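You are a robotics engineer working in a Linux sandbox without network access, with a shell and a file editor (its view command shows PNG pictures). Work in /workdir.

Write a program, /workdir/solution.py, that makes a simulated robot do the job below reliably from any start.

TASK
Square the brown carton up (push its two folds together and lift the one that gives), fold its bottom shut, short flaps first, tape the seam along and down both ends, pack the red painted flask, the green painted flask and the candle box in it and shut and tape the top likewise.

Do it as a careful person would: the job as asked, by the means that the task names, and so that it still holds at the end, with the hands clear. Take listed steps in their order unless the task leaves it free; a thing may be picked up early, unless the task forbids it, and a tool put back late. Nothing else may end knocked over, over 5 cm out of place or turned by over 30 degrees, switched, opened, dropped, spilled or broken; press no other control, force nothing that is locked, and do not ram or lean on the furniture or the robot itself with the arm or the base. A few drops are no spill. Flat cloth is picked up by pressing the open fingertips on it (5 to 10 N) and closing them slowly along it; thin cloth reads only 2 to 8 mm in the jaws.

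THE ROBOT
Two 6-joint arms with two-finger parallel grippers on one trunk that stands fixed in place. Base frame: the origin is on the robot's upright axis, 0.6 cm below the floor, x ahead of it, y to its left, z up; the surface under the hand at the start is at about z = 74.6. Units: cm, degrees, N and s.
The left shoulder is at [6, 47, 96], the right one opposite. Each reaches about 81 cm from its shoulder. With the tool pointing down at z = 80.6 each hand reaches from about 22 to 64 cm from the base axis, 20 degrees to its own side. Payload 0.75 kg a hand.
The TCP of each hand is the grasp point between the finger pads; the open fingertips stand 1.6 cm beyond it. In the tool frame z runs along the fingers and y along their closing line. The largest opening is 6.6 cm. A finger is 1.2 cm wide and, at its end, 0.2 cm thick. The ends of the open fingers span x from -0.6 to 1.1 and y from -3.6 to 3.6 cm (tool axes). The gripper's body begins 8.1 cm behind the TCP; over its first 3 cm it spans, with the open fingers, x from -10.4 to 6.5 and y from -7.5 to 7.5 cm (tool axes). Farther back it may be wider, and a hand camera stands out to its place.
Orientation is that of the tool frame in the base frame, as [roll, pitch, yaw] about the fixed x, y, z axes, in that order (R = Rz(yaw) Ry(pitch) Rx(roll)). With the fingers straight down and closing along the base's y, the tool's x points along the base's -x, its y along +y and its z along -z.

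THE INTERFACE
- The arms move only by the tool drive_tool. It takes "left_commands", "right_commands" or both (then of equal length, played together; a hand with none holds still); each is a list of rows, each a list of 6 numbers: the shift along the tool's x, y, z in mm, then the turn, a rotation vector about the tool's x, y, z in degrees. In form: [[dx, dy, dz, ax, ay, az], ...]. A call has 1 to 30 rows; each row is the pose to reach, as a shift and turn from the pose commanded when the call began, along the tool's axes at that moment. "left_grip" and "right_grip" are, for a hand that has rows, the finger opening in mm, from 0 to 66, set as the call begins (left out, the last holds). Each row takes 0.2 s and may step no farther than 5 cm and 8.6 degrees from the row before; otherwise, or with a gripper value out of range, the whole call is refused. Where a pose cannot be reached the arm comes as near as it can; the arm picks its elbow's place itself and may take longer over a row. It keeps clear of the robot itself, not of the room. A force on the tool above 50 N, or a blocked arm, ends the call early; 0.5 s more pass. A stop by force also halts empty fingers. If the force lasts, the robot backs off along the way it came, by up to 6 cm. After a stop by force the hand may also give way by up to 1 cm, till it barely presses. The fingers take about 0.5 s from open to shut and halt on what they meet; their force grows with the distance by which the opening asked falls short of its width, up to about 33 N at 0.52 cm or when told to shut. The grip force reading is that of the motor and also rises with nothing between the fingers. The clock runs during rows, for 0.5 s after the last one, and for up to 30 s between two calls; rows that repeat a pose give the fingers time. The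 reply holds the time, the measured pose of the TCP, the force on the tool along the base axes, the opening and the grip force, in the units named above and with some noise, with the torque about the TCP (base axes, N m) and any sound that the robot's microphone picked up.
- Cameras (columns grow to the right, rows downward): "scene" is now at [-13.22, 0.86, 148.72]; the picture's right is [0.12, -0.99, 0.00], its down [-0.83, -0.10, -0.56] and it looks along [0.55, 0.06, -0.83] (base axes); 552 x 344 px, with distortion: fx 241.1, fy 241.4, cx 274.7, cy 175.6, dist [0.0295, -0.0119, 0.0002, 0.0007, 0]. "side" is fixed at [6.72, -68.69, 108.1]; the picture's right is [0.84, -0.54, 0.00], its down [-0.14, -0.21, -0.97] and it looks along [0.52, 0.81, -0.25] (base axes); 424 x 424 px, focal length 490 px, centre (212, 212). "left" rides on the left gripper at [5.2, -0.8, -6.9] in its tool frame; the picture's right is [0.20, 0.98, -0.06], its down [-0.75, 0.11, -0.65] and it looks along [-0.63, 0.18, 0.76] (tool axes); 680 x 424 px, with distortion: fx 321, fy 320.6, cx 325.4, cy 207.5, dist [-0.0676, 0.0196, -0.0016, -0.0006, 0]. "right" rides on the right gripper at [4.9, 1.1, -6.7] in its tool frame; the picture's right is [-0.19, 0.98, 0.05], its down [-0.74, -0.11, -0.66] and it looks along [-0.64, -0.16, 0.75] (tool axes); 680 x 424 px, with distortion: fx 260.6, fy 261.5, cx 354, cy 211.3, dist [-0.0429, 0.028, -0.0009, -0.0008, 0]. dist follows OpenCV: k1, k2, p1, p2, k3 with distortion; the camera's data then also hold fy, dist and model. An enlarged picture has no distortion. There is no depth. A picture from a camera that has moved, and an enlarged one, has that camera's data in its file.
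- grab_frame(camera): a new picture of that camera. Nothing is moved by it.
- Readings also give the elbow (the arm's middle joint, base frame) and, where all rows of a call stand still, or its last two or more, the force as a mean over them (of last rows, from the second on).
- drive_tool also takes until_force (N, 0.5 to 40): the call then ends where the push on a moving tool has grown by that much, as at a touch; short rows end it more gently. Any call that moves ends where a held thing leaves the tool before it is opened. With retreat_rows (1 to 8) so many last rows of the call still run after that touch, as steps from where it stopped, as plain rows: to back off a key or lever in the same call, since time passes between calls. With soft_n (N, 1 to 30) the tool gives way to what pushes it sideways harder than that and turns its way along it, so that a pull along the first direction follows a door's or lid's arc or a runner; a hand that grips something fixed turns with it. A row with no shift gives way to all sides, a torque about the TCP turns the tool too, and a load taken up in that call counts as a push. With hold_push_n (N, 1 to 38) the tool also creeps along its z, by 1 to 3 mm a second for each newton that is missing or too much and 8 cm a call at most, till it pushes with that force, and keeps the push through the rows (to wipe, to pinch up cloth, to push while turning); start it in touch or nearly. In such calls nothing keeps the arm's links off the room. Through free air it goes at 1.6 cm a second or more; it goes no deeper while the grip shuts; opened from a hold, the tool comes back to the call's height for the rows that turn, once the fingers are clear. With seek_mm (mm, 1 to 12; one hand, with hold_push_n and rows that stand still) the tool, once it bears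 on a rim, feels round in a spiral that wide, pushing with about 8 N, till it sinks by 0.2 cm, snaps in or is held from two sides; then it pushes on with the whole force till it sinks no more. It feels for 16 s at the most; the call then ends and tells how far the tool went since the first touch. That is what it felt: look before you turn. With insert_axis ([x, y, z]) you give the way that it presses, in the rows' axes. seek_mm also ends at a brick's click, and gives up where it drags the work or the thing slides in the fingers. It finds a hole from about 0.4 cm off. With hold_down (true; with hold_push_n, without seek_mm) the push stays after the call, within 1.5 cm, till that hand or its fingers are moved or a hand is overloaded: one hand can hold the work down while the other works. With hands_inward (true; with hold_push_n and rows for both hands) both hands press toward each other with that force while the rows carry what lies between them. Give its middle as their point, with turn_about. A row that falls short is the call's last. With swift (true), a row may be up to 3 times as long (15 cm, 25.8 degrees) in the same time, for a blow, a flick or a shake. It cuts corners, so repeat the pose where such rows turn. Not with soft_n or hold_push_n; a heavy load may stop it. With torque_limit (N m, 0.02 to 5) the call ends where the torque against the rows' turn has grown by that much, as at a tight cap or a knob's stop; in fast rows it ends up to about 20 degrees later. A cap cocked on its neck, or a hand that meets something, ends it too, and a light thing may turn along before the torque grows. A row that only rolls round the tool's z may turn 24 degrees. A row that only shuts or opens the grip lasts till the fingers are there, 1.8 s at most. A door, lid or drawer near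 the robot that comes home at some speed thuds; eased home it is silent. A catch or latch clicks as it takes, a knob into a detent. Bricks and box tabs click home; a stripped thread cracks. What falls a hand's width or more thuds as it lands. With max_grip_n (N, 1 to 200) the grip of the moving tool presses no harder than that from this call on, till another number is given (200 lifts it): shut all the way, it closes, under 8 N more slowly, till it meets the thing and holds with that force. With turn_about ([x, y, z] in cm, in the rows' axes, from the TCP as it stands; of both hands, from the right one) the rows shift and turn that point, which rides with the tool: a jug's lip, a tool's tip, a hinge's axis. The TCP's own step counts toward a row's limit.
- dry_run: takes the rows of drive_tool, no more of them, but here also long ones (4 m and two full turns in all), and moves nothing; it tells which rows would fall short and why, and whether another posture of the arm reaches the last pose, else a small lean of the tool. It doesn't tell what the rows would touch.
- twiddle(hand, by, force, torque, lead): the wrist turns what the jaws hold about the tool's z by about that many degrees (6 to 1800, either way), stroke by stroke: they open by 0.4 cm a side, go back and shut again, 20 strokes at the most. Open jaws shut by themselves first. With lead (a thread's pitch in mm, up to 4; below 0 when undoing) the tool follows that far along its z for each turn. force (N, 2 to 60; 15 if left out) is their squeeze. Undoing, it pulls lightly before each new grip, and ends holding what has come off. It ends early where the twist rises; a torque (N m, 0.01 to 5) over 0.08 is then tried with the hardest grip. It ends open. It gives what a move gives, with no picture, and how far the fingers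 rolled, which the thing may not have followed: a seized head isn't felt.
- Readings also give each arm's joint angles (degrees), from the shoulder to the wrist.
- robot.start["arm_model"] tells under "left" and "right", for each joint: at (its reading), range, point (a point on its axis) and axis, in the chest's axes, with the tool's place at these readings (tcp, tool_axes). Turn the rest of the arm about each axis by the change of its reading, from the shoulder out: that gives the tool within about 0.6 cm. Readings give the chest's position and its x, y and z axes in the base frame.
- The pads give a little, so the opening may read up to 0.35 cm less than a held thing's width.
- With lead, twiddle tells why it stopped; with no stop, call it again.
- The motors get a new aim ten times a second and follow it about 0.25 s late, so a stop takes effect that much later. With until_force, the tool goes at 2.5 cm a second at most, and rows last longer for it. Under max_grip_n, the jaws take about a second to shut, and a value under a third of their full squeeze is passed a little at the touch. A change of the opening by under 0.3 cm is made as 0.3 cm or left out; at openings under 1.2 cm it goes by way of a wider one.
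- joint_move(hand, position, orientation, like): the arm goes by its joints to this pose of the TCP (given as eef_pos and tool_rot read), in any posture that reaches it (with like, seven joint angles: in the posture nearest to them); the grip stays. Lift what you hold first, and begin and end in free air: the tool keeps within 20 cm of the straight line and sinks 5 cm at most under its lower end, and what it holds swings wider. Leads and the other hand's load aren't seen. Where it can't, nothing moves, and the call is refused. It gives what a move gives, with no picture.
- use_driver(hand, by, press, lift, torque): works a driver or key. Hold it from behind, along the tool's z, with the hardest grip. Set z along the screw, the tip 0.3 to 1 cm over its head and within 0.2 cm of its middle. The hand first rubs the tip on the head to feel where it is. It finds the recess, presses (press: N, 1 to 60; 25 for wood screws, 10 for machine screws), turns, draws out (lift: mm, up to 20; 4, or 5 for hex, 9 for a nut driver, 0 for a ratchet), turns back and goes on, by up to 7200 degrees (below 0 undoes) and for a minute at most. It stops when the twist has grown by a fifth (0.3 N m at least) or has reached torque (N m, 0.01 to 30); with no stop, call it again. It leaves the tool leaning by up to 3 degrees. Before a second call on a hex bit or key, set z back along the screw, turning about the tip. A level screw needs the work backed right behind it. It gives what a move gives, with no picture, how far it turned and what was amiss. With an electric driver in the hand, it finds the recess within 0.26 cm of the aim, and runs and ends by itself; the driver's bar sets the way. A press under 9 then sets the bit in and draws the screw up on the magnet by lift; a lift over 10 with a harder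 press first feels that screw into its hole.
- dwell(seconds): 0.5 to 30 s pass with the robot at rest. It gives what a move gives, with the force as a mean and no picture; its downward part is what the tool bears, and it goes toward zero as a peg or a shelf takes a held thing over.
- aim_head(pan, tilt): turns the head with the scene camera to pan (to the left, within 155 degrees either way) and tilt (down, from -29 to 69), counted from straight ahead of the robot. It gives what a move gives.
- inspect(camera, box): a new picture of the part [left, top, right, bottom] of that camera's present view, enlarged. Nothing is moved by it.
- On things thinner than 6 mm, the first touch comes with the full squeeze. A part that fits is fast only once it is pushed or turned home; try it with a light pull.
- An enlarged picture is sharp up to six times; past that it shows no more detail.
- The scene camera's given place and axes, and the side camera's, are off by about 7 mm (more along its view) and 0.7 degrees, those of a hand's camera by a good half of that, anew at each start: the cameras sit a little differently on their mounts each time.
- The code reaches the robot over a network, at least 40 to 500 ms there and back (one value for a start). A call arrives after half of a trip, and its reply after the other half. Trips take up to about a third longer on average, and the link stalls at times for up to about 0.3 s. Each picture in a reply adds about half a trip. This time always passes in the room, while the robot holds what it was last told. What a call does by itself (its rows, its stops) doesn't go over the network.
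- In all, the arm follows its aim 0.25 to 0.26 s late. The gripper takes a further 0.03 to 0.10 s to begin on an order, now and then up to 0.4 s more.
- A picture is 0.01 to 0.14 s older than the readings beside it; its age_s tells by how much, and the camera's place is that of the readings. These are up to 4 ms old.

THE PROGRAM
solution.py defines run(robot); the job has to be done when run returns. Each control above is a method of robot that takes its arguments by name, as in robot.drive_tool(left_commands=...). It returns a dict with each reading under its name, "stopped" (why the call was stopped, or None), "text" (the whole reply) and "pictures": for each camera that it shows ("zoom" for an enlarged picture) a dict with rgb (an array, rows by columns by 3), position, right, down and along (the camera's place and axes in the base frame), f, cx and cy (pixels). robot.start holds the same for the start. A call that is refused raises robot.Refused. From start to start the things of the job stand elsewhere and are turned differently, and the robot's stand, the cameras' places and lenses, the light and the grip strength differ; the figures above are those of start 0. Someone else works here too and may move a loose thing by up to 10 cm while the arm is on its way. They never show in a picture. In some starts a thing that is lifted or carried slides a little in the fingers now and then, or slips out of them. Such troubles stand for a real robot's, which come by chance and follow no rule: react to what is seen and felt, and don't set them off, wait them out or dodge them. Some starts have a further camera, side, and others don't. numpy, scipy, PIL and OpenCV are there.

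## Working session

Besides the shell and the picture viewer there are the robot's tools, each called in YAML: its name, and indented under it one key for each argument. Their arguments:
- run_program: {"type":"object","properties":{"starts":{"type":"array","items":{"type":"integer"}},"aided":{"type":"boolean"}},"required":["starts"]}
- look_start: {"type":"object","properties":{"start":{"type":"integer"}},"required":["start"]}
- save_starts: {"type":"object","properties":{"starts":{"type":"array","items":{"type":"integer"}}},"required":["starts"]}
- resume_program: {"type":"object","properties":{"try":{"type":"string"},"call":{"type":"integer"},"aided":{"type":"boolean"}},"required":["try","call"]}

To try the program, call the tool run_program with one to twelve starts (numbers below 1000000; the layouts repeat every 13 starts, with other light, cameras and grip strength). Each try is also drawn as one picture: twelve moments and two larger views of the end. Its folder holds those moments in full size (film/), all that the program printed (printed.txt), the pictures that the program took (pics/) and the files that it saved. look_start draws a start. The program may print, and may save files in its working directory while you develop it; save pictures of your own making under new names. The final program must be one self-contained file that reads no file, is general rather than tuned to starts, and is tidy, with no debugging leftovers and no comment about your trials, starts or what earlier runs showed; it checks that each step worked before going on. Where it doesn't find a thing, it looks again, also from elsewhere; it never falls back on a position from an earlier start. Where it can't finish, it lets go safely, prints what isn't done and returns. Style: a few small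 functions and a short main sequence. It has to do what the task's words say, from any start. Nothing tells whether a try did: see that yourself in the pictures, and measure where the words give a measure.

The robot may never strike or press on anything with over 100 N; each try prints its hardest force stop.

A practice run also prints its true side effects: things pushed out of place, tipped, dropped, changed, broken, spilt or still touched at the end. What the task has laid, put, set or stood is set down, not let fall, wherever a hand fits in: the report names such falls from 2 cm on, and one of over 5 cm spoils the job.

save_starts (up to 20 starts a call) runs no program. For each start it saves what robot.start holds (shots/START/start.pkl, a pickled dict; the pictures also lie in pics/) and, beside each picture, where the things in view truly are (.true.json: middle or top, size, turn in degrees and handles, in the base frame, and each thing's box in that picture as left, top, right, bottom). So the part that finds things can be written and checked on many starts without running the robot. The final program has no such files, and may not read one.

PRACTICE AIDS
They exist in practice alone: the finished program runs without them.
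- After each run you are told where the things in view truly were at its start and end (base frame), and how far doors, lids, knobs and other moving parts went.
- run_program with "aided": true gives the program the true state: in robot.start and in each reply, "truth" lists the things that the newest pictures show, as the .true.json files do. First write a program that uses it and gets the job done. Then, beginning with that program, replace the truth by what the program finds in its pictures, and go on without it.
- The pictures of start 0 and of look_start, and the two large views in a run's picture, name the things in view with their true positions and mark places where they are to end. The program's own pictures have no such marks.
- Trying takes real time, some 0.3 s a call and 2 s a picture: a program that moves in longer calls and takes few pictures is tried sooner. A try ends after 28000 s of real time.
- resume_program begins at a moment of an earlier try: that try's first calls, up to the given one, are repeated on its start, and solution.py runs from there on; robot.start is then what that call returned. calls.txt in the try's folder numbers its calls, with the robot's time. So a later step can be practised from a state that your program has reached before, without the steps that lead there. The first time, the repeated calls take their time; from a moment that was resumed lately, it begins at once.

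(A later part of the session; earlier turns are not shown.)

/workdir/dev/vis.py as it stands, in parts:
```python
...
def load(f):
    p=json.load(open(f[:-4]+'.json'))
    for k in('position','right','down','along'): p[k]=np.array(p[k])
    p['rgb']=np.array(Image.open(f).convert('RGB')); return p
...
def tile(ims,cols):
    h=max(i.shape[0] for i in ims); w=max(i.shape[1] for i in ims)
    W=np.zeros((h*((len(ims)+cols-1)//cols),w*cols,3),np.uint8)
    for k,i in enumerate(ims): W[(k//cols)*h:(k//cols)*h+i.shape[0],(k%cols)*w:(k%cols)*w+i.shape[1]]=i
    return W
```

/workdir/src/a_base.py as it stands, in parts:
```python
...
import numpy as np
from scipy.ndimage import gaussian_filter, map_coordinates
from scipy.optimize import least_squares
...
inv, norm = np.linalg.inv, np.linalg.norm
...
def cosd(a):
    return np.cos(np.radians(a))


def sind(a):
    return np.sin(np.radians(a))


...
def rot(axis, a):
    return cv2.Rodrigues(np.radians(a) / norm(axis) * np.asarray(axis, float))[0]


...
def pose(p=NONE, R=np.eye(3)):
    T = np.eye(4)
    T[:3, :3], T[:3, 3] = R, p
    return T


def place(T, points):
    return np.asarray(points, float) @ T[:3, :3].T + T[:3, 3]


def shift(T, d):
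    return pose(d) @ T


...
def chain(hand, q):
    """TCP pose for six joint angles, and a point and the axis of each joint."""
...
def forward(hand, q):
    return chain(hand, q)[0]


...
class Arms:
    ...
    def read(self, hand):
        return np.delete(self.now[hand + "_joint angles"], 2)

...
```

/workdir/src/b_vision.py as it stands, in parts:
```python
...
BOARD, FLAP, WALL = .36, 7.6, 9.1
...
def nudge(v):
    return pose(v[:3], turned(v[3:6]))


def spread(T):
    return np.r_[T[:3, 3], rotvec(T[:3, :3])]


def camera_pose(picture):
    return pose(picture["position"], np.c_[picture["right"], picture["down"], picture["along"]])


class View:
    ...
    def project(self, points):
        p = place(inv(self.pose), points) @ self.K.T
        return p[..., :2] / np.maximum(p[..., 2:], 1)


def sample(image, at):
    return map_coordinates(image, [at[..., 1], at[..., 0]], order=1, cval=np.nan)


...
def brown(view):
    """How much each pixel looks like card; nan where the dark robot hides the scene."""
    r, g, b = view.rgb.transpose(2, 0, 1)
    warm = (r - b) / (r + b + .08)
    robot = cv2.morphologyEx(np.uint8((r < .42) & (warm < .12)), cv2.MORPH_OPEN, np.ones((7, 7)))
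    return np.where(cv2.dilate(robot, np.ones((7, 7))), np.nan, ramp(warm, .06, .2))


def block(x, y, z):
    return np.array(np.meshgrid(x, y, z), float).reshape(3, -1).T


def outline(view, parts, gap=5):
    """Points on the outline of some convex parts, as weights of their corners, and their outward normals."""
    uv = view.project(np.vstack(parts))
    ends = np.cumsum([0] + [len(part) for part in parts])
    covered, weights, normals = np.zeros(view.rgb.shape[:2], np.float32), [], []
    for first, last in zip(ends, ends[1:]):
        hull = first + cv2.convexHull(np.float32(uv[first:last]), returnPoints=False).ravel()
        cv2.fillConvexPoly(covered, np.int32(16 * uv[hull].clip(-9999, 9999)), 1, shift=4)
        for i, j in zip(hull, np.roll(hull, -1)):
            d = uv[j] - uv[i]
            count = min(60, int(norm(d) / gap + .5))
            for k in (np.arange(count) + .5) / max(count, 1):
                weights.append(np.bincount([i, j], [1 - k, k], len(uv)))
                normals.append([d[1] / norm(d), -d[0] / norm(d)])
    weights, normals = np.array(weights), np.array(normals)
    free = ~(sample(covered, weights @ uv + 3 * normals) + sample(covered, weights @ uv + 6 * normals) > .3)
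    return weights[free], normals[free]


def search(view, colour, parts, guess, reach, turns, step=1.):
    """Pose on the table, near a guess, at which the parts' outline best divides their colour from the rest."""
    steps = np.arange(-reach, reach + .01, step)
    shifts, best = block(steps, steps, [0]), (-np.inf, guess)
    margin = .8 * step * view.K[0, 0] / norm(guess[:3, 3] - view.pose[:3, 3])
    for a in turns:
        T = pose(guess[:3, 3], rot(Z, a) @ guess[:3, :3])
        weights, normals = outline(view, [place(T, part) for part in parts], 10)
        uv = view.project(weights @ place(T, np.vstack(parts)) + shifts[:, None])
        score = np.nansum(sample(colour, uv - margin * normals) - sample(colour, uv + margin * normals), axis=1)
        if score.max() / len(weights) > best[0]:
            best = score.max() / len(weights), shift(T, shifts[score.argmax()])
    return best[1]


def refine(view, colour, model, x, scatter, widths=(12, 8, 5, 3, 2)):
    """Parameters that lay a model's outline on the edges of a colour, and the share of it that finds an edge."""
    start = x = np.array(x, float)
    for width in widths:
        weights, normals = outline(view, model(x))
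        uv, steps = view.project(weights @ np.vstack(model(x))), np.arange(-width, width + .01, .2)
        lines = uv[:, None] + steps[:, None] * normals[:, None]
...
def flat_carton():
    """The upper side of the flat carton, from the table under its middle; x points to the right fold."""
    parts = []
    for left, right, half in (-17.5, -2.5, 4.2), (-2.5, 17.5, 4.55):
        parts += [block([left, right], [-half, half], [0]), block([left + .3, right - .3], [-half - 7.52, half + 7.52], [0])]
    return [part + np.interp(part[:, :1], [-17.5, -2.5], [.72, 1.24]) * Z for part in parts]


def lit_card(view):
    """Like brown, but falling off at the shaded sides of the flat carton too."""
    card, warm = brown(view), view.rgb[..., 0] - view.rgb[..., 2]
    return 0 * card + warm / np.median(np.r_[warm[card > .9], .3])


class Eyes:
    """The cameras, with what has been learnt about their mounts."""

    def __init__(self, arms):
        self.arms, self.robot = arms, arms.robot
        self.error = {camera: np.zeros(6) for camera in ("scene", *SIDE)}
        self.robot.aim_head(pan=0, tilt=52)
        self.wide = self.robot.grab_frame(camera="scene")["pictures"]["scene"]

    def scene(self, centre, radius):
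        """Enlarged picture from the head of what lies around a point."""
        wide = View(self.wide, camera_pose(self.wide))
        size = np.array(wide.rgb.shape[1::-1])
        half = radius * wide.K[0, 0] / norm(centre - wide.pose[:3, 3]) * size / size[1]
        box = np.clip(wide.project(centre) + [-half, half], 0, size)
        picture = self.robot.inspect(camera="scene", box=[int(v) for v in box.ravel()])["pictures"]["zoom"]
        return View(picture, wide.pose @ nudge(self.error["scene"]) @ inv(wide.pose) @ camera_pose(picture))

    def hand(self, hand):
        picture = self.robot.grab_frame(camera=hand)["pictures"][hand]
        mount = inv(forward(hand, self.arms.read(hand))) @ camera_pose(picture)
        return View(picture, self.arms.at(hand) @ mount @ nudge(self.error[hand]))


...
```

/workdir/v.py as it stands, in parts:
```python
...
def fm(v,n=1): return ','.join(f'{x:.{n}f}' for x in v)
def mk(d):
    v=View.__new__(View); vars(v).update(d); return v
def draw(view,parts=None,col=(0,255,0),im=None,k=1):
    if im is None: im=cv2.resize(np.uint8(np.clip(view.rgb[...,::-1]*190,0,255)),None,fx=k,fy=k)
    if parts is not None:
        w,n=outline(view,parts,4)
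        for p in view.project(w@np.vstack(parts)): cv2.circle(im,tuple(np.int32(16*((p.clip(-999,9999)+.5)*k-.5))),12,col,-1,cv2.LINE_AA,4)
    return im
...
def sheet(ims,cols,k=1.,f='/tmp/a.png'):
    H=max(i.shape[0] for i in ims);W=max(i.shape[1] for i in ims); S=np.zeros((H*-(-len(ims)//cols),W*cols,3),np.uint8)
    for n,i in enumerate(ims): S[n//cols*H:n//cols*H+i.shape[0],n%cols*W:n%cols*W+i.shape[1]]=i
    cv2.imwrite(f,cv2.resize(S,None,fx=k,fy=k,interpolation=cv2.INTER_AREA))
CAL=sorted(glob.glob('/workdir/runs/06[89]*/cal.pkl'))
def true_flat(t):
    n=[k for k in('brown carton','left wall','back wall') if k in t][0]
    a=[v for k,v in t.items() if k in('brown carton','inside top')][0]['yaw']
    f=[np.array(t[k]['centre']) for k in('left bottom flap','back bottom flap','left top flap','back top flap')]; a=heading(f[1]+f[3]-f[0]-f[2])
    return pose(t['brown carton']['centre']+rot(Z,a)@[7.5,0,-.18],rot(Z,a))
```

View /tmp/a.png

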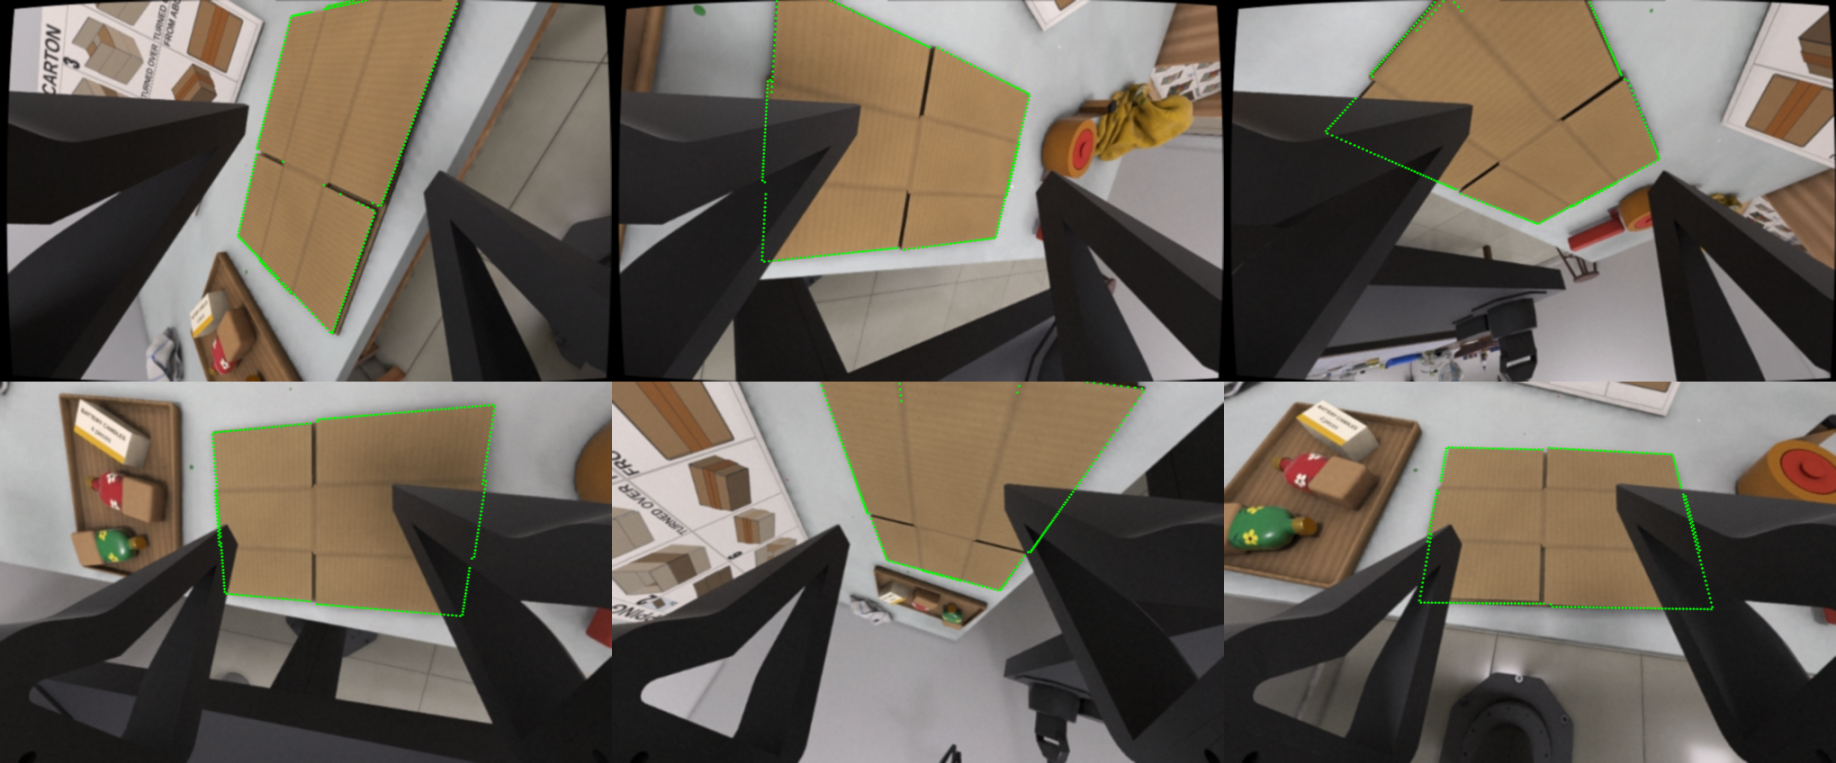

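```bash
cd /workdir && cat > /tmp/e2.py <<'E'
exec(open('/workdir/v.py').read())
P=flat_carton(); V=np.vstack(P)
def edges(view,colour,parts,width):
    weights, normals = outline(view, parts)
    uv, steps = view.project(weights @ np.vstack(parts)), np.arange(-width, width + .01, .2)
    lines = uv[:, None] + steps[:, None] * normals[:, None]
    drop = np.nan_to_num(sample(colour, lines - 1.2 * normals[:, None]) - sample(colour, lines + 1.2 * normals[:, None]))
    peak = drop * (abs(steps - steps[drop.argmax(1)][:, None]) < 2)
    peak = np.maximum(peak - .7 * drop.max(1, keepdims=True), 0) + 1e-9
    e = uv + (peak @ steps / peak.sum(1))[:, None] * normals
    f = (drop.max(1) > .25)&(norm(e-uv,axis=1)<1.5)
    return weights[f]@V,e[f],normals[f]
out={}
for f in CAL:
    D=pickle.load(open(f,'rb')); F=true_flat(D['truth']); R=[]
    for h,q,v,g,play in D['views']+[('scene',None,D['scene'],None,None),('scene',None,D['scene2'],None,None)]:
        v=mk(v); T=search(v,brown(v),P,F,4,range(-9,10,3)); c=lit_card(v)
        x,share=refine(v,c,lambda x:[place(T@nudge(x),p) for p in P],np.zeros(6),np.array([2,2,2,4,4,4.]),(16,12,8,5,3,2)); T=T@nudge(x)
        p,e,n=edges(v,c,[place(T,p) for p in P],2)
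        r=least_squares(lambda x:np.r_[((v.project(place(T@nudge(x),p))-e)*n).sum(1),x/5],np.zeros(6))
        R.append(dict(h=h,q=q,play=play,cam=v.pose,T=T@nudge(r.x),J=r.jac,share=share,rms=r.fun.std(),n=len(p),g=g))
    print(f.split('/')[3],fm([r['share'] for r in R],1),' rms',fm([np.median([r['rms'] for r in R])],2),'scene',fm(spread(inv(F)@R[-1]['T']),2),fm(spread(inv(F)@R[-2]['T']),2))
    out[f]=(F,R,D['wide'])
pickle.dump(out,open('/tmp/views.pkl','wb'))
E
python3 /tmp/e2.py
cat > /tmp/e3.py <<'E'
exec(open('/workdir/v.py').read())
out=pickle.load(open('/tmp/views.pkl','rb'))
def grav(h,q):
    T,points,axes=chain(h,q); mass=np.array([(T[:3,3]+points[3])/2]*3+[T[:3,3]]*3)
    return (np.cross(mass-points,Z)*axes).sum(1)/30
def fit(F,R,wide,sg=1e-4,sp=1e-4,show=False):
    R=[r for r in R if r['share']>.75]; W0=camera_pose(wide)
    S=np.r_[[3,3,3,5.],[.7]*6,np.tile([.4,.4,.4,2.5,2.5,2.5]+[.35]*6+[sg]*6+[sp]*6,2)]
    for r in R: r['W']=np.linalg.cholesky(inv(inv(r['J'].T@r['J'])*2**2+np.diag([.04]*3+[.1]*3)**2)).T
    def res(x):
        C=F@pose(x[:3],rot(Z,x[3])); o=[]
        for r in R:
            h=r['h']
            if h=='scene': cam=W0@nudge(x[4:10])@inv(W0)@r['cam']
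            else:
                y=x[10:34] if h=='left' else x[34:]
                cam=forward(h,r['q']+y[:6]+y[12:18]*grav(h,r['q'])+y[18:]*r['play'])@inv(forward(h,r['q']))@r['cam']@nudge(y[6:12])
            o.append(spread(inv(C)@cam@inv(r['cam'])@r['T']))
        return o
    s=least_squares(lambda x:np.r_[np.concatenate([r['W']@d for r,d in zip(R,res(x))]),x/S],0*S,x_scale=S,loss='soft_l1',f_scale=2,max_nfev=15); x=s.x
    print('cost %.0f'%(2*s.cost),'C',fm(x[:4],2),'sc',fm(x[4:10]),'mad',fm(np.median(abs(np.array(res(x))),0),2))
    for y in x[10:34],x[34:]: print('    dq',fm(y[:6],2),'mount',fm(y[6:12],2),*(['g',fm(y[13:17],2)] if sg>.01 else []),*(['p',fm(y[18:],2)] if sp>.01 else []))
    if show:
        for r,d in zip(R,res(x)): print(r['h'][0],fm(d,2),'%.1f'%norm(r['W']@d))
    return s
if __name__=='__main__':
  for f,a in out.items():
    print(f.split('/')[3]); fit(*a); fit(*a,sg=.7,sp=.3)
E
python3 /tmp/e3.py
```

```text
068_start2 1.0,1.0,0.9,0.9,1.0,0.9,0.8,1.1,0.8,0.9,1.0,1.0,0.9,0.9,0.9,1.0,1.0,1.0,0.9,1.0,0.9,1.0  rms 0.41 scene 0.39,0.09,-1.21,0.30,-0.11,-0.22 0.39,0.08,-1.23,0.27,-0.12,-0.30
069_start1 1.0,0.8,1.0,1.0,0.7,1.0,0.9,0.9,0.9,1.0,0.3,0.9,0.9,1.0,0.9,1.0,1.0,1.0,0.5,1.0,0.9,1.0  rms 0.43 scene -0.20,1.62,-0.52,0.89,-0.18,0.49 -0.19,1.59,-0.55,0.87,-0.16,0.45
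069_start11 0.8,0.7,0.9,0.9,1.0,0.8,1.0,1.0,0.8,0.9,0.7,1.0,0.9,0.9,0.9,0.8,0.8,0.8,0.9,0.9,0.9,1.0  rms 0.42 scene -1.25,-1.27,0.61,-0.40,0.66,-0.32 -1.25,-1.28,0.63,-0.50,0.50,-0.49
069_start3 1.0,0.8,0.8,1.0,0.9,0.8,0.9,0.9,1.0,1.0,0.9,0.9,0.8,0.9,0.8,0.9,1.0,1.0,0.9,1.0,0.9,1.0  rms 0.43 scene -0.33,0.62,0.78,0.94,-0.25,0.29 -0.33,0.63,0.74,0.93,-0.36,0.18
069_start6 1.0,0.9,0.9,0.9,0.8,1.0,0.9,0.9,0.9,1.0,1.0,0.9,0.8,0.9,0.8,0.9,0.9,1.0,0.9,1.0,0.9,0.9  rms 0.38 scene 0.62,0.03,1.25,0.87,0.30,-1.11 0.57,-0.04,1.34,0.70,0.18,-1.24
069_start8 1.0,0.4,0.9,0.4,0.8,0.7,0.8,0.9,0.9,1.0,0.9,0.8,0.9,0.9,0.9,0.9,1.0,1.0,0.9,0.7,0.9,1.0  rms 0.38 scene -0.32,0.32,-0.10,0.74,-0.01,0.07 -0.31,0.32,-0.13,0.73,-0.06,-0.01
068_start2
cost 325 C 0.53,0.08,0.18,-0.15 sc 0.3,-1.2,-1.1,-0.2,-0.1,-0.0 mad 0.06,0.08,0.05,0.40,0.44,0.26
    dq 0.00,-0.45,-0.13,1.44,-0.84,-4.71 mount -0.35,0.26,1.04,0.07,-0.04,0.07
    dq -0.29,-0.15,0.05,-0.82,0.65,1.70 mount -0.13,0.06,-0.19,0.02,-0.69,-0.41
cost 297 C 0.82,-0.26,0.33,-0.39 sc 0.3,-1.0,-1.4,-0.2,0.1,0.2 mad 0.05,0.05,0.03,0.39,0.28,0.20
    dq 0.40,-0.31,-0.04,1.39,-0.83,-4.50 mount -0.36,0.31,0.90,-0.02,-0.08,0.05 g -0.03,0.28,0.77,0.35 p -0.05,0.03,-0.01,-0.01,-0.00,-0.14
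    dq -0.29,-0.63,0.20,-0.80,0.63,1.87 mount -0.17,0.20,-0.50,0.10,-0.63,-0.39 g -0.15,-0.36,-0.32,0.05 p -0.03,-0.01,-0.09,-0.03,-0.02,0.09
069_start1
cost 211 C -0.16,0.15,-0.03,-0.01 sc -0.2,-0.4,-1.1,-0.7,-0.0,0.6 mad 0.06,0.05,0.05,0.40,0.27,0.06
    dq -0.46,-0.29,0.72,1.46,-1.35,1.48 mount 0.04,-0.11,0.08,-0.24,-0.41,-0.32
    dq -1.64,-0.33,-0.01,4.38,0.64,2.05 mount -0.38,-0.19,0.02,-0.11,-0.19,-0.05
cost 330 C -0.39,-0.47,-0.21,0.22 sc -0.2,0.4,-0.5,-0.7,-0.2,0.3 mad 0.06,0.07,0.06,0.22,0.33,0.23
    dq -0.18,0.01,0.28,1.47,-1.26,2.05 mount -0.14,0.07,-0.32,-0.06,-0.23,-0.19 g 0.07,-0.70,-0.16,0.05 p -0.01,0.03,-0.03,-0.12,0.09,-0.03
    dq -0.83,-0.03,-0.01,4.36,0.59,2.58 mount -0.31,-0.11,-0.06,0.02,-0.11,0.01 g 0.01,0.03,-0.17,0.09 p -0.08,0.01,-0.00,-0.05,-0.04,0.04
069_start11
cost 269 C 0.03,0.41,0.23,-0.18 sc 0.2,-0.6,1.6,0.5,-0.0,-0.3 mad 0.04,0.04,0.06,0.21,0.21,0.13
    dq 0.53,-0.05,-0.05,-2.39,-0.51,0.31 mount 0.15,0.22,0.29,0.36,0.07,0.04
    dq 0.02,-0.12,-0.46,1.11,-1.06,2.12 mount 0.04,-0.15,-0.37,-0.02,0.28,0.23
cost 233 C 0.23,0.44,0.11,-0.28 sc 0.1,-0.4,1.7,0.6,0.1,-0.3 mad 0.06,0.03,0.04,0.16,0.12,0.18
    dq 0.52,0.40,-0.22,-2.42,-0.59,0.56 mount 0.11,0.19,0.49,0.49,0.11,0.08 g 0.27,-0.10,-0.27,-0.19 p -0.01,-0.01,-0.02,-0.02,-0.03,-0.39
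    dq -0.18,-0.18,-0.32,1.12,-1.06,1.99 mount -0.02,-0.12,-0.39,-0.04,0.26,0.22 g -0.25,0.23,-0.00,-0.07 p 0.01,-0.08,-0.02,-0.06,-0.02,0.03
069_start3
cost 306 C 0.38,0.27,-0.07,-0.13 sc 0.3,-0.8,0.8,-0.8,0.3,0.2 mad 0.03,0.05,0.06,0.17,0.25,0.20
    dq -0.36,-0.78,0.67,1.00,-1.19,0.65 mount -0.33,-0.22,1.20,0.03,0.29,0.21
    dq -1.12,-0.08,0.50,2.00,-1.40,1.35 mount -0.11,0.05,0.12,-0.47,-0.22,-0.08
cost 240 C 0.50,-0.00,0.04,-0.26 sc 0.4,-0.7,0.6,-0.9,0.4,0.3 mad 0.05,0.04,0.06,0.19,0.24,0.18
    dq -0.08,-0.04,0.54,0.99,-1.13,0.72 mount -0.34,-0.34,1.44,-0.01,0.26,0.23 g 0.75,-0.39,-0.77,0.32 p 0.11,0.02,-0.01,0.14,-0.02,0.13
    dq -1.10,-0.38,0.49,2.01,-1.48,1.48 mount -0.15,0.09,-0.14,-0.46,-0.20,-0.07 g -0.11,-0.37,-0.07,0.14 p -0.03,0.03,-0.06,-0.01,-0.00,-0.01
069_start6
cost 237 C -0.14,-0.28,0.13,0.20 sc -0.0,0.3,0.4,-0.7,-0.4,-1.2 mad 0.03,0.08,0.07,0.23,0.13,0.14
    dq -0.47,0.15,-0.14,-0.67,3.14,-3.66 mount 0.74,-0.29,0.21,-0.12,0.21,0.14
    dq 1.42,0.26,-0.20,-2.87,-0.12,-3.43 mount -0.20,-0.16,0.44,0.02,0.11,0.04
cost 221 C -0.09,-0.48,0.05,0.19 sc 0.1,0.5,0.4,-0.7,-0.4,-1.3 mad 0.02,0.06,0.04,0.29,0.13,0.12
    dq -0.32,0.30,-0.18,-0.59,3.37,-3.45 mount 0.75,-0.27,0.09,-0.17,0.18,0.12 g -0.13,0.36,0.06,-0.26 p 0.04,-0.04,0.05,0.02,-0.05,-0.19
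    dq 1.45,0.04,-0.00,-2.88,-0.19,-3.44 mount -0.24,-0.18,0.32,0.04,0.14,0.07 g -0.14,-0.06,-0.41,-0.16 p 0.02,0.01,-0.08,0.00,-0.03,0.05
069_start8
cost 359 C -0.26,-0.78,0.27,-0.26 sc -0.2,-0.6,-0.9,-0.7,0.1,0.3 mad 0.03,0.07,0.05,0.30,0.25,0.34
    dq 1.25,0.01,0.15,-2.96,0.75,3.81 mount -0.08,-0.48,0.88,0.09,-0.02,-0.08
    dq 0.02,-0.05,-0.47,1.31,2.42,-0.60 mount -0.14,0.03,-0.18,0.00,0.52,0.30
cost 320 C -0.08,-1.00,0.20,-0.33 sc -0.2,-0.4,-1.0,-0.7,0.2,0.3 mad 0.03,0.07,0.05,0.23,0.24,0.24
    dq 1.39,-0.41,-0.33,-2.85,0.91,3.78 mount -0.02,-0.52,0.85,0.03,-0.01,-0.07 g -0.41,-0.13,0.62,-0.12 p 0.06,-0.23,-0.10,-0.15,0.06,-0.02
    dq 0.05,-0.39,-0.03,1.30,2.41,-0.39 mount -0.17,0.07,-0.32,0.07,0.53,0.32 g -0.21,0.20,-0.48,-0.14 p -0.07,0.00,-0.01,-0.06,0.02,-0.10
```

```bash
cd /workdir && cat > /tmp/e4.py <<'E'
exec(open('/workdir/v.py').read())
out=pickle.load(open('/tmp/views.pkl','rb')); P=flat_carton(); ims=[]
for f,i in (CAL[0],0),(CAL[0],7),(CAL[0],12),(CAL[3],3),(CAL[5],1),(CAL[5],3),(CAL[1],10),(CAL[1],18):
    D=pickle.load(open(f,'rb')); v=mk(D['views'][i][2]); T=out[f][1][i]['T']; parts=[place(T,p) for p in P]
    if len(ims)<4:
        im=draw(v,parts,k=3); c=np.int32(3*v.project(place(T,[-15,-9,1]))).clip([340,212],[3*680-340,3*424-212]); ims.append(im[c[1]-212:c[1]+212,c[0]-340:c[0]+340])
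    else: ims.append(draw(v,parts))
sheet(ims,4,.7)
E
python3 /tmp/e4.py
```

```text
(no output)
```

View /tmp/a.png

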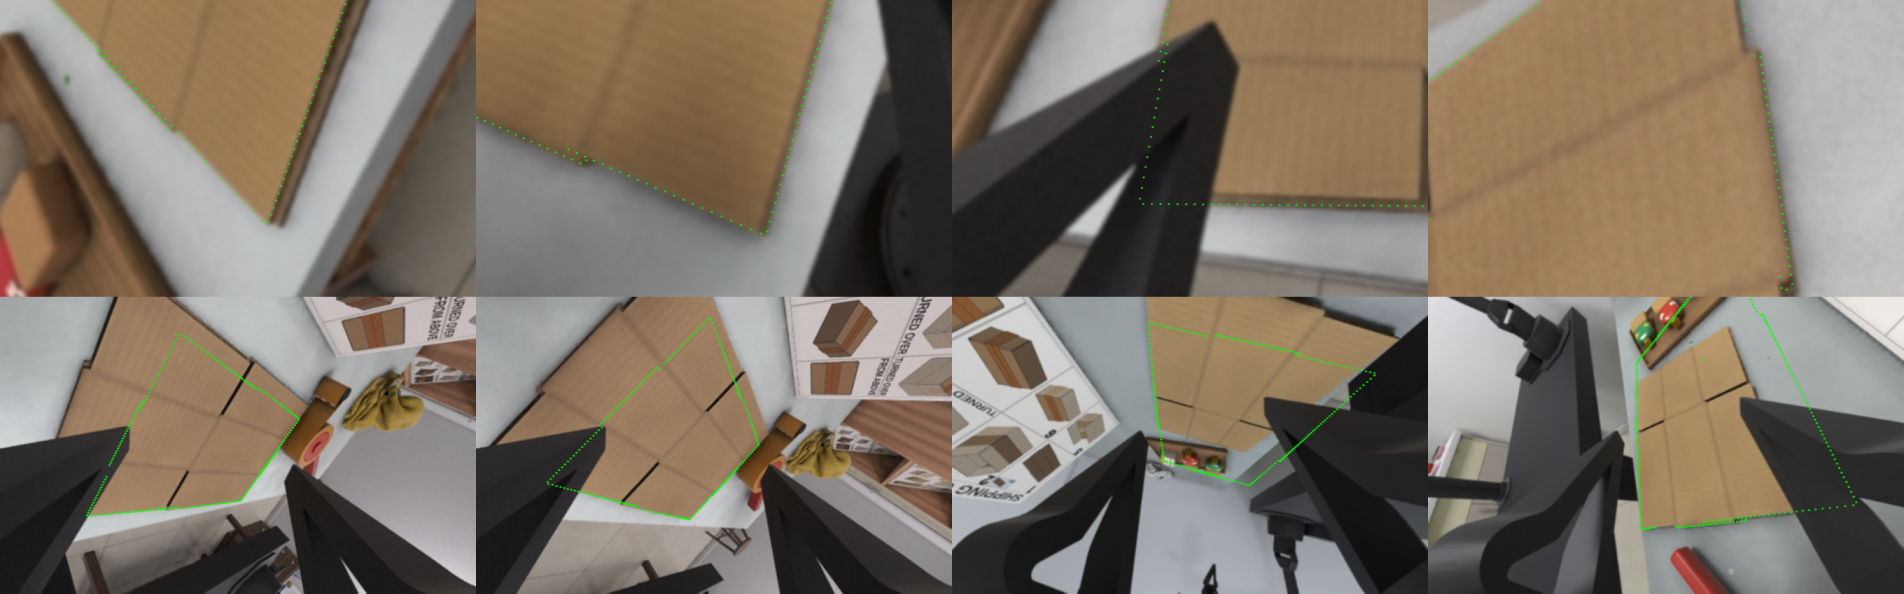

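```bash
cd /workdir && python3 - <<'E'
s=open('src/b_vision.py').read()
a=s.index('def outline('); b=s.index('class Eyes')
new='''def outline(view, parts, gap=5):
    """Points on the outline of some convex parts, as weights of their corners, and their outward normals."""
    uv = view.project(np.vstack(parts))
    ends = np.cumsum([0] + [len(part) for part in parts])
    hulls = [a + cv2.convexHull(np.float32(uv[a:b]), returnPoints=False).ravel() for a, b in zip(ends, ends[1:])]
    first, second = np.concatenate(hulls), np.concatenate([np.roll(hull, -1) for hull in hulls])
    length = norm(uv[second] - uv[first], axis=1) + 1e-6
    normals = (uv[second] - uv[first]) @ [[0, -1], [1, 0]] / length[:, None]
    way = np.r_[0, np.cumsum(length.clip(0, 100 * gap))]
    k, side = np.modf(np.interp(np.arange(gap / 2, way[-1], gap), way, np.arange(len(way))))
    side, corners = side.astype(int), np.eye(len(uv))
    weights = corners[first[side]] * (1 - k[:, None]) + corners[second[side]] * k[:, None]
    free = np.ones(len(side), bool)
    for out in .2, 4:
        beyond = (weights @ uv + out * normals[side]) @ normals.T - (uv[first] * normals).sum(1)
        free &= np.maximum.reduceat(beyond, np.cumsum([0] + [len(h) for h in hulls[:-1]]), axis=1).min(1) > 0
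    return weights[free], normals[side][free]


def search(view, colour, parts, guess, reach, turns, step=1.):
    """Pose on the table, near a guess, at which the parts' outline best divides their colour from the rest."""
    steps = np.arange(-reach, reach + .01, step)
    shifts, best = block(steps, steps, [0]), (-np.inf, guess)
    margin = .8 * step * view.K[0, 0] / norm(guess[:3, 3] - view.pose[:3, 3])
    for a in turns:
        T = pose(guess[:3, 3], rot(Z, a) @ guess[:3, :3])
        weights, normals = outline(view, place(T, parts), 10)
        uv = view.project(weights @ place(T, np.vstack(parts)) + shifts[:, None])
        score = np.nansum(sample(colour, uv - margin * normals) - sample(colour, uv + margin * normals), axis=1)
        if score.max() / len(weights) > best[0]:
            best = score.max() / len(weights), shift(T, shifts[score.argmax()])
    return best[1]


def edges(view, colour, parts, width):
    """Outline points with an edge of the colour within some pixels, those edges, and how many points are in view."""
    weights, normals = outline(view, parts)
    uv, steps = view.project(weights @ np.vstack(parts)), np.linspace(-width, width, 33)
    lines = sample(colour, uv[:, None] + steps[:, None] * normals[:, None])
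    drop = np.nan_to_num(-gaussian_filter1d(lines, 2, order=1, mode="nearest", truncate=2.5))
    drop *= 40 / width * np.hypot(width / 8, 1.2)
    peak = drop * (abs(np.arange(33) - drop.argmax(1)[:, None]) < 8)
    peak = np.maximum(peak - .7 * drop.max(1, keepdims=True), 0) + 1e-9
    found, shown = drop.max(1) > .2, max(np.isfinite(lines.sum(1)).sum(), .3 * len(lines), 1)
    return weights[found], normals[found], (uv + (peak @ steps / peak.sum(1))[:, None] * normals)[found], shown


def refine(shots, model, x, scatter, widths, middle=None):
    """Parameters that lay a model's outlines on the edges in (view, colour) shots, and how well each then fits."""
    middle = x if middle is None else middle
    for width in widths:
        pairs = [(view, *edges(view, colour, parts, width)) for (view, colour), parts in zip(shots, model(x))]

        def misses(x):
            return [((view.project(weights @ np.vstack(parts)) - uv) * normals).sum(1)
                    for (view, weights, normals, uv, _), parts in zip(pairs, model(x))]

        for _ in range(3):
            trust = 1 / np.hypot(width / 4, np.concatenate(misses(x))) / 3
            x = least_squares(lambda x: np.r_[trust * np.concatenate(misses(x)), (x - middle) / scatter], x,
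                              method="lm", max_nfev=len(x) + 2).x
    return x, np.array([(abs(miss) < 1.5).sum() / pair[-1] for miss, pair in zip(misses(x), pairs)])


def carton(shear=90, top=(0, 0, 0, 0), bottom=(0, 0, 0, 0)):
    """The panels of the carton about its middle: x runs along the long walls and y toward the top flaps."""
    up, parts = 7.5 * np.array([cosd(shear), 0, sind(shear)]), []
    for i, (middle, turn) in enumerate(((-up, 0), (10 * X, shear), (up, 180), (-10 * X, 180 + shear))):
        half, height = (7.5, 4.2) if i % 2 else (10, WALL / 2)
        wall, board = pose(middle, rot(Y, -turn)) @ pose(-BOARD / 2 * Z), [-BOARD / 2, BOARD / 2]
        parts.append(place(wall, block([-half, half], [-height, height], board)))
        for end, angle in (1, top[i]), (-1, bottom[i]):
            flap = block([.3 - half, half - .3], [0, end * FLAP], board)
            parts.append(place(wall @ pose(end * height * Y, rot(X, end * angle)), flap))
    return np.array(parts)


def shade(view):
    """Card and its shaded edges against the pale table."""
    return 0 * brown(view) + 1 - view.rgb[..., 2]


'''
s=s[:a]+new+s[b:]
open('src/b_vision.py','w').write(s)
s=open('src/a_base.py').read().replace('gaussian_filter,','gaussian_filter1d,'); open('src/a_base.py','w').write(s)
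E
cat > /tmp/e5.py <<'E'
exec(open('/workdir/v.py').read())
import scipy; P=carton(2)
def ba(D,F,idx,dbg=False):
    W0=camera_pose(D['wide']); L=[(h,q,mk(v)) for h,q,v,*_ in [D['views'][i] for i in idx]]+[('scene',None,mk(D['scene2']))]
    S=np.r_[[3,3,3,5.],[.7]*6,np.tile([.8,.4,.4,2.5,2.5,2.5]+[.35,.35,.5]+[.35]*3,2)]
    def model(x):
        C=F@pose(x[:3],rot(Z,x[3])); o=[]
        for h,q,v in L:
            y=x[10:22] if h=='left' else x[22:]
            cam=W0@nudge(x[4:10])@inv(W0)@v.pose if h=='scene' else forward(h,q+y[:6])@inv(forward(h,q))@v.pose@nudge(y[6:])
            o.append(place(v.pose@inv(cam)@C,P))
        return o
    t=time.time(); x,sh=refine([(v,brown(v)) for *_,v in L],model,0*S,S,(64,40,24,14,8))
    x,sh=refine([(v,shade(v)) for *_,v in L],model,x,S,(5,3),0*S)
    print('C',fm(x[:4],2),'sc',fm(x[4:10]),'share %.2f %.2f'%(sh.min(),sh.mean()),'%.0fs'%(time.time()-t),*['dq '+fm(y[:6])+' m '+fm(y[6:12]) for y in (x[10:22],x[22:])])
    return x
if __name__=='__main__':
  print(scipy.__version__); R={}
  for f in CAL:
    D=pickle.load(open(f,'rb')); F=true_flat(D['truth'])@pose(.62*Z)
    if f==CAL[0]: print(D['truth']['left top flap']['size'],D['truth']['back top flap']['size'])
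    R[f]=ba(D,F,range(20))
  pickle.dump(R,open('/tmp/ba.pkl','wb'))
E
python3 /tmp/e5.py
```

```text
1.16.1Traceback (most recent call last):
  File "/tmp/e5.py", line 21, in <module>
    if f==CAL[0]: print(D['truth']['left top flap']['size'],D['truth']['back top flap']['size'])
                        ~~~~~~~~~~~~~~~~~~~~~~~~~~~^^^^^^^^
KeyError: 'size'
```

```bash
cd /workdir && sed -i "s/print(D\['truth'\]\['left top flap'\]\['size'\],D\['truth'\]\['back top flap'\]\['size'\])/print(D['truth']['back top flap'])/" /tmp/e5.py && export OMP_NUM_THREADS=1 OPENBLAS_NUM_THREADS=1 && time python3 /tmp/e5.py
```

```text
1.16.1
{'name': 'brown carton back top flap', 'centre': [53.5, -17.2, 76.0], 'handles': [[56.5, -17.2, 76.0]], 'moves': 'turns', 'axis': [0.01, 1.0, 0.0], 'pivot': [49.7, -17.2, 76.0], 'now': 0.0, 'shut_open': [90.0, 0.0]}
C 0.44,0.12,0.08,-0.27 sc 0.2,-0.4,-0.9,0.2,-0.1,0.1 share 0.76 0.90 10s dq -0.0,-0.2,-0.2,1.5,-0.8,-4.8 m -0.2,0.1,0.7,-0.2,-0.2,0.0 dq -0.2,-0.0,-0.1,-0.8,0.6,1.7 m -0.3,0.1,-0.2,0.2,-0.5,-0.3
C 0.04,0.35,-0.19,-0.03 sc 0.3,0.2,-0.6,-0.3,-0.2,0.4 share 0.42 0.64 10s dq -0.5,-0.2,0.5,1.5,-1.5,1.5 m -0.0,-0.2,0.1,-0.3,-0.3,-0.3 dq -1.8,-0.1,-0.2,4.4,0.6,2.0 m -0.4,-0.3,0.0,-0.2,-0.2,-0.1
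C -0.06,0.55,0.09,0.04 sc 0.4,-0.5,1.2,0.5,-0.3,-0.4 share 0.56 0.78 10s dq 0.4,0.1,-0.0,-2.4,-0.6,0.4 m 0.2,0.1,0.1,0.2,0.0,-0.0 dq 0.1,-0.0,-0.5,1.1,-1.1,2.0 m 0.0,-0.2,-0.3,-0.1,0.3,0.2
C 0.06,0.28,-0.09,-0.00 sc 0.5,-0.2,0.7,-0.6,0.0,0.3 share 0.54 0.76 9s dq -0.4,-0.2,0.3,1.1,-1.0,0.6 m -0.3,-0.1,0.5,-0.2,0.2,0.2 dq -0.8,-0.2,0.5,2.0,-1.5,1.4 m -0.1,0.1,0.1,-0.3,-0.3,-0.1
C -0.62,-0.19,0.14,0.60 sc 0.2,0.6,0.1,-0.6,-0.8,-1.5 share 0.46 0.77 10s dq -0.6,0.2,0.0,-0.6,3.3,-3.6 m 0.8,-0.2,-0.3,-0.3,0.1,0.0 dq 1.9,0.2,-0.3,-2.9,-0.1,-3.4 m -0.2,-0.2,0.5,0.0,0.1,0.1
C -0.11,-0.48,0.17,-0.46 sc 0.2,-0.0,-0.6,-0.2,-0.0,0.4 share 0.65 0.79 9s dq 1.1,0.1,-0.0,-2.9,0.7,3.3 m 0.0,-0.6,1.0,0.0,0.0,-0.1 dq -0.2,-0.1,-0.5,1.3,2.4,-0.9 m -0.1,0.1,-0.1,0.1,0.3,0.2
real	0m57.836s
user	0m57.604s
sys	0m0.216s
```

```bash
cd /workdir && export OMP_NUM_THREADS=1 OPENBLAS_NUM_THREADS=1 && cat > /tmp/e2.py <<'E'
exec(open('/workdir/v.py').read())
P=carton(2); V=np.vstack(P); out={}; BA=pickle.load(open('/tmp/ba.pkl','rb'))
for f in CAL:
    D=pickle.load(open(f,'rb')); F=true_flat(D['truth'])@pose(.62*Z); R=[]; X0=BA[f]; W0=camera_pose(D['wide']); C=F@pose(X0[:3],rot(Z,X0[3])); dil=[]
    for h,q,v,g,play in D['views']+[('scene',None,D['scene2'],None,None)]:
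        v=mk(v); y=X0[10:22] if h=='left' else X0[22:]
        cam=W0@nudge(X0[4:10])@inv(W0)@v.pose if h=='scene' else forward(h,q+y[:6])@inv(forward(h,q))@v.pose@nudge(y[6:])
        T=v.pose@inv(cam)@C; c=shade(v)
        x,share=refine([(v,c)],lambda x:[place(T@nudge(x),P)],np.zeros(6),np.array([2,2,2,4,4,4.]),(8,5,3,3)); T=T@nudge(x)
        w,n,e,_=edges(v,c,place(T,P),3); p=w@V
        r=least_squares(lambda x:np.r_[((v.project(place(T@nudge(x),p))-e)*n).sum(1),x/5],np.zeros(6),loss='cauchy',f_scale=.7)
        R.append(dict(h=h,q=q,play=play,cam=v.pose,T=T@nudge(r.x),J=r.jac,share=share[0],rms=r.fun.std(),n=len(p),g=g))
    print(f.split('/')[3],'%.2f'%min([r['share'] for r in R]),' rms',fm([np.median([r['rms'] for r in R])],2))
    out[f]=(F,R,D['wide'])
pickle.dump(out,open('/tmp/views.pkl','wb'))
E
python3 /tmp/e2.py
cat > /tmp/e3.py <<'E'
exec(open('/workdir/v.py').read())
out=pickle.load(open('/tmp/views.pkl','rb'))
def grav(h,q):
    T,points,axes=chain(h,q); mass=np.array([(T[:3,3]+points[3])/2]*3+[T[:3,3]]*2+[place(T,[-30,0,0])])
    return (np.cross(mass-points,Z)*axes).sum(1)/30
TERMS={'none':lambda r:0,'grav':lambda r:grav(r['h'],r['q']),'sgn':lambda r:np.tanh(10*grav(r['h'],r['q'])),'play':lambda r:r['play'],'lag':lambda r:np.sign(r['g']-r['q']),'lin':lambda r:(r['q']-[40,10,100,0,60,0])/60}
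def fit(F,R,wide,term,show=False):
    W0=camera_pose(wide)
    S=np.r_[[3,3,3,5.],[.7]*6,np.tile([.8,.4,.4,2.5,2.5,2.5]+[.35,.35,.5]+[.35]*3+[.5]*6,2)]
    for r in R:
        r['W']=np.linalg.cholesky(inv(inv(r['J'].T@r['J'])*2**2+np.diag([.04]*3+[.1]*3)**2)).T
        if r['h']!='scene': r['t']=TERMS[term](r); r['m']=inv(forward(r['h'],r['q']))@r['cam']
    def res(x):
        C=F@pose(x[:3],rot(Z,x[3])); o=[]
        for r in R:
            h=r['h']
            if h=='scene': cam=W0@nudge(x[4:10])@inv(W0)@r['cam']
            else:
                y=x[10:28] if h=='left' else x[28:]
                cam=forward(h,r['q']+y[:6]+y[12:18]*r['t'])@r['m']@nudge(y[6:12])
            o.append(spread(inv(C)@cam@inv(r['cam'])@r['T']))
        return o
    s=least_squares(lambda x:np.r_[np.concatenate([r['W']@d for r,d in zip(R,res(x))]),x/S],0*S,x_scale=S,max_nfev=6); x=s.x
    if show:
        print('C',fm(x[:4],2),'rms',fm(np.std(np.array(res(x)),0),2),*['t '+fm(y[12:],2) for y in(x[10:28],x[28:])])
    return s
if __name__=='__main__':
  for t in TERMS: print(t,[int(2*fit(*a,t).cost) for a in out.values()])
  for a in out.values(): fit(*a,'none',True)
E
python3 /tmp/e3.py
```

```text
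068_start2 0.84  rms 0.31
069_start1 0.41  rms 0.51
069_start11 0.58  rms 0.40
069_start3 0.61  rms 0.41
069_start6 0.59  rms 0.37
069_start8 0.66  rms 0.35
none [102, 138, 161, 130, 125, 122]
grav [95, 121, 147, 125, 118, 102]
sgn [93, 123, 136, 124, 117, 102]
play [86, 123, 144, 119, 108, 106]
lag [95, 126, 151, 118, 110, 109]
lin [94, 118, 142, 123, 103, 108]
C 0.44,0.11,0.09,-0.22 rms 0.11,0.05,0.05,0.31,0.27,0.27 t -0.00,-0.00,0.00,0.00,0.00,-0.00 t 0.00,0.00,0.00,0.00,0.00,0.00
C -0.10,0.42,-0.18,-0.03 rms 0.14,0.06,0.09,0.37,0.44,0.55 t -0.00,-0.00,0.00,0.00,0.00,-0.00 t 0.00,0.00,0.00,0.00,0.00,0.00
C -0.01,0.66,0.04,0.20 rms 0.22,0.07,0.08,0.41,0.31,0.50 t -0.00,0.00,0.00,-0.00,-0.00,0.00 t 0.00,0.00,0.00,0.00,0.00,0.00
C 0.16,0.30,-0.09,0.14 rms 0.09,0.08,0.05,0.41,0.22,0.31 t 0.00,-0.00,-0.00,0.00,0.00,-0.00 t 0.00,0.00,0.00,0.00,0.00,0.00
C -0.54,-0.08,0.04,0.73 rms 0.08,0.06,0.05,0.39,0.30,0.20 t -0.00,-0.00,0.00,-0.00,0.00,-0.00 t 0.00,0.00,0.00,0.00,0.00,0.00
C -0.17,-0.44,0.09,-0.38 rms 0.09,0.04,0.07,0.42,0.21,0.35 t 0.00,-0.00,0.00,0.00,-0.00,0.00 t 0.00,0.00,0.00,0.00,0.00,0.00
```

```bash
cd /workdir && cat > /tmp/e4.py <<'E'
exec(open('/workdir/v.py').read())
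out=pickle.load(open('/tmp/views.pkl','rb')); P=carton(2); ims=[]
for f in CAL[1],CAL[2],CAL[4]:
    i=np.argmin([r['share'] for r in out[f][1][:20]])
    D=pickle.load(open(f,'rb')); v=mk(D['views'][i][2]); T=out[f][1][i]['T']; parts=place(T,P)
    ims.append(draw(v,parts,k=2)[:600,200:1160])
D=pickle.load(open(CAL[1],'rb')); v=mk(D['scene2']); ims.append(draw(v,place(out[CAL[1]][1][-1]['T'],P),k=2)[50:650,70:1030])
sheet(ims,2,.85)
E
python3 /tmp/e4.py
```

```text
(no output)
```

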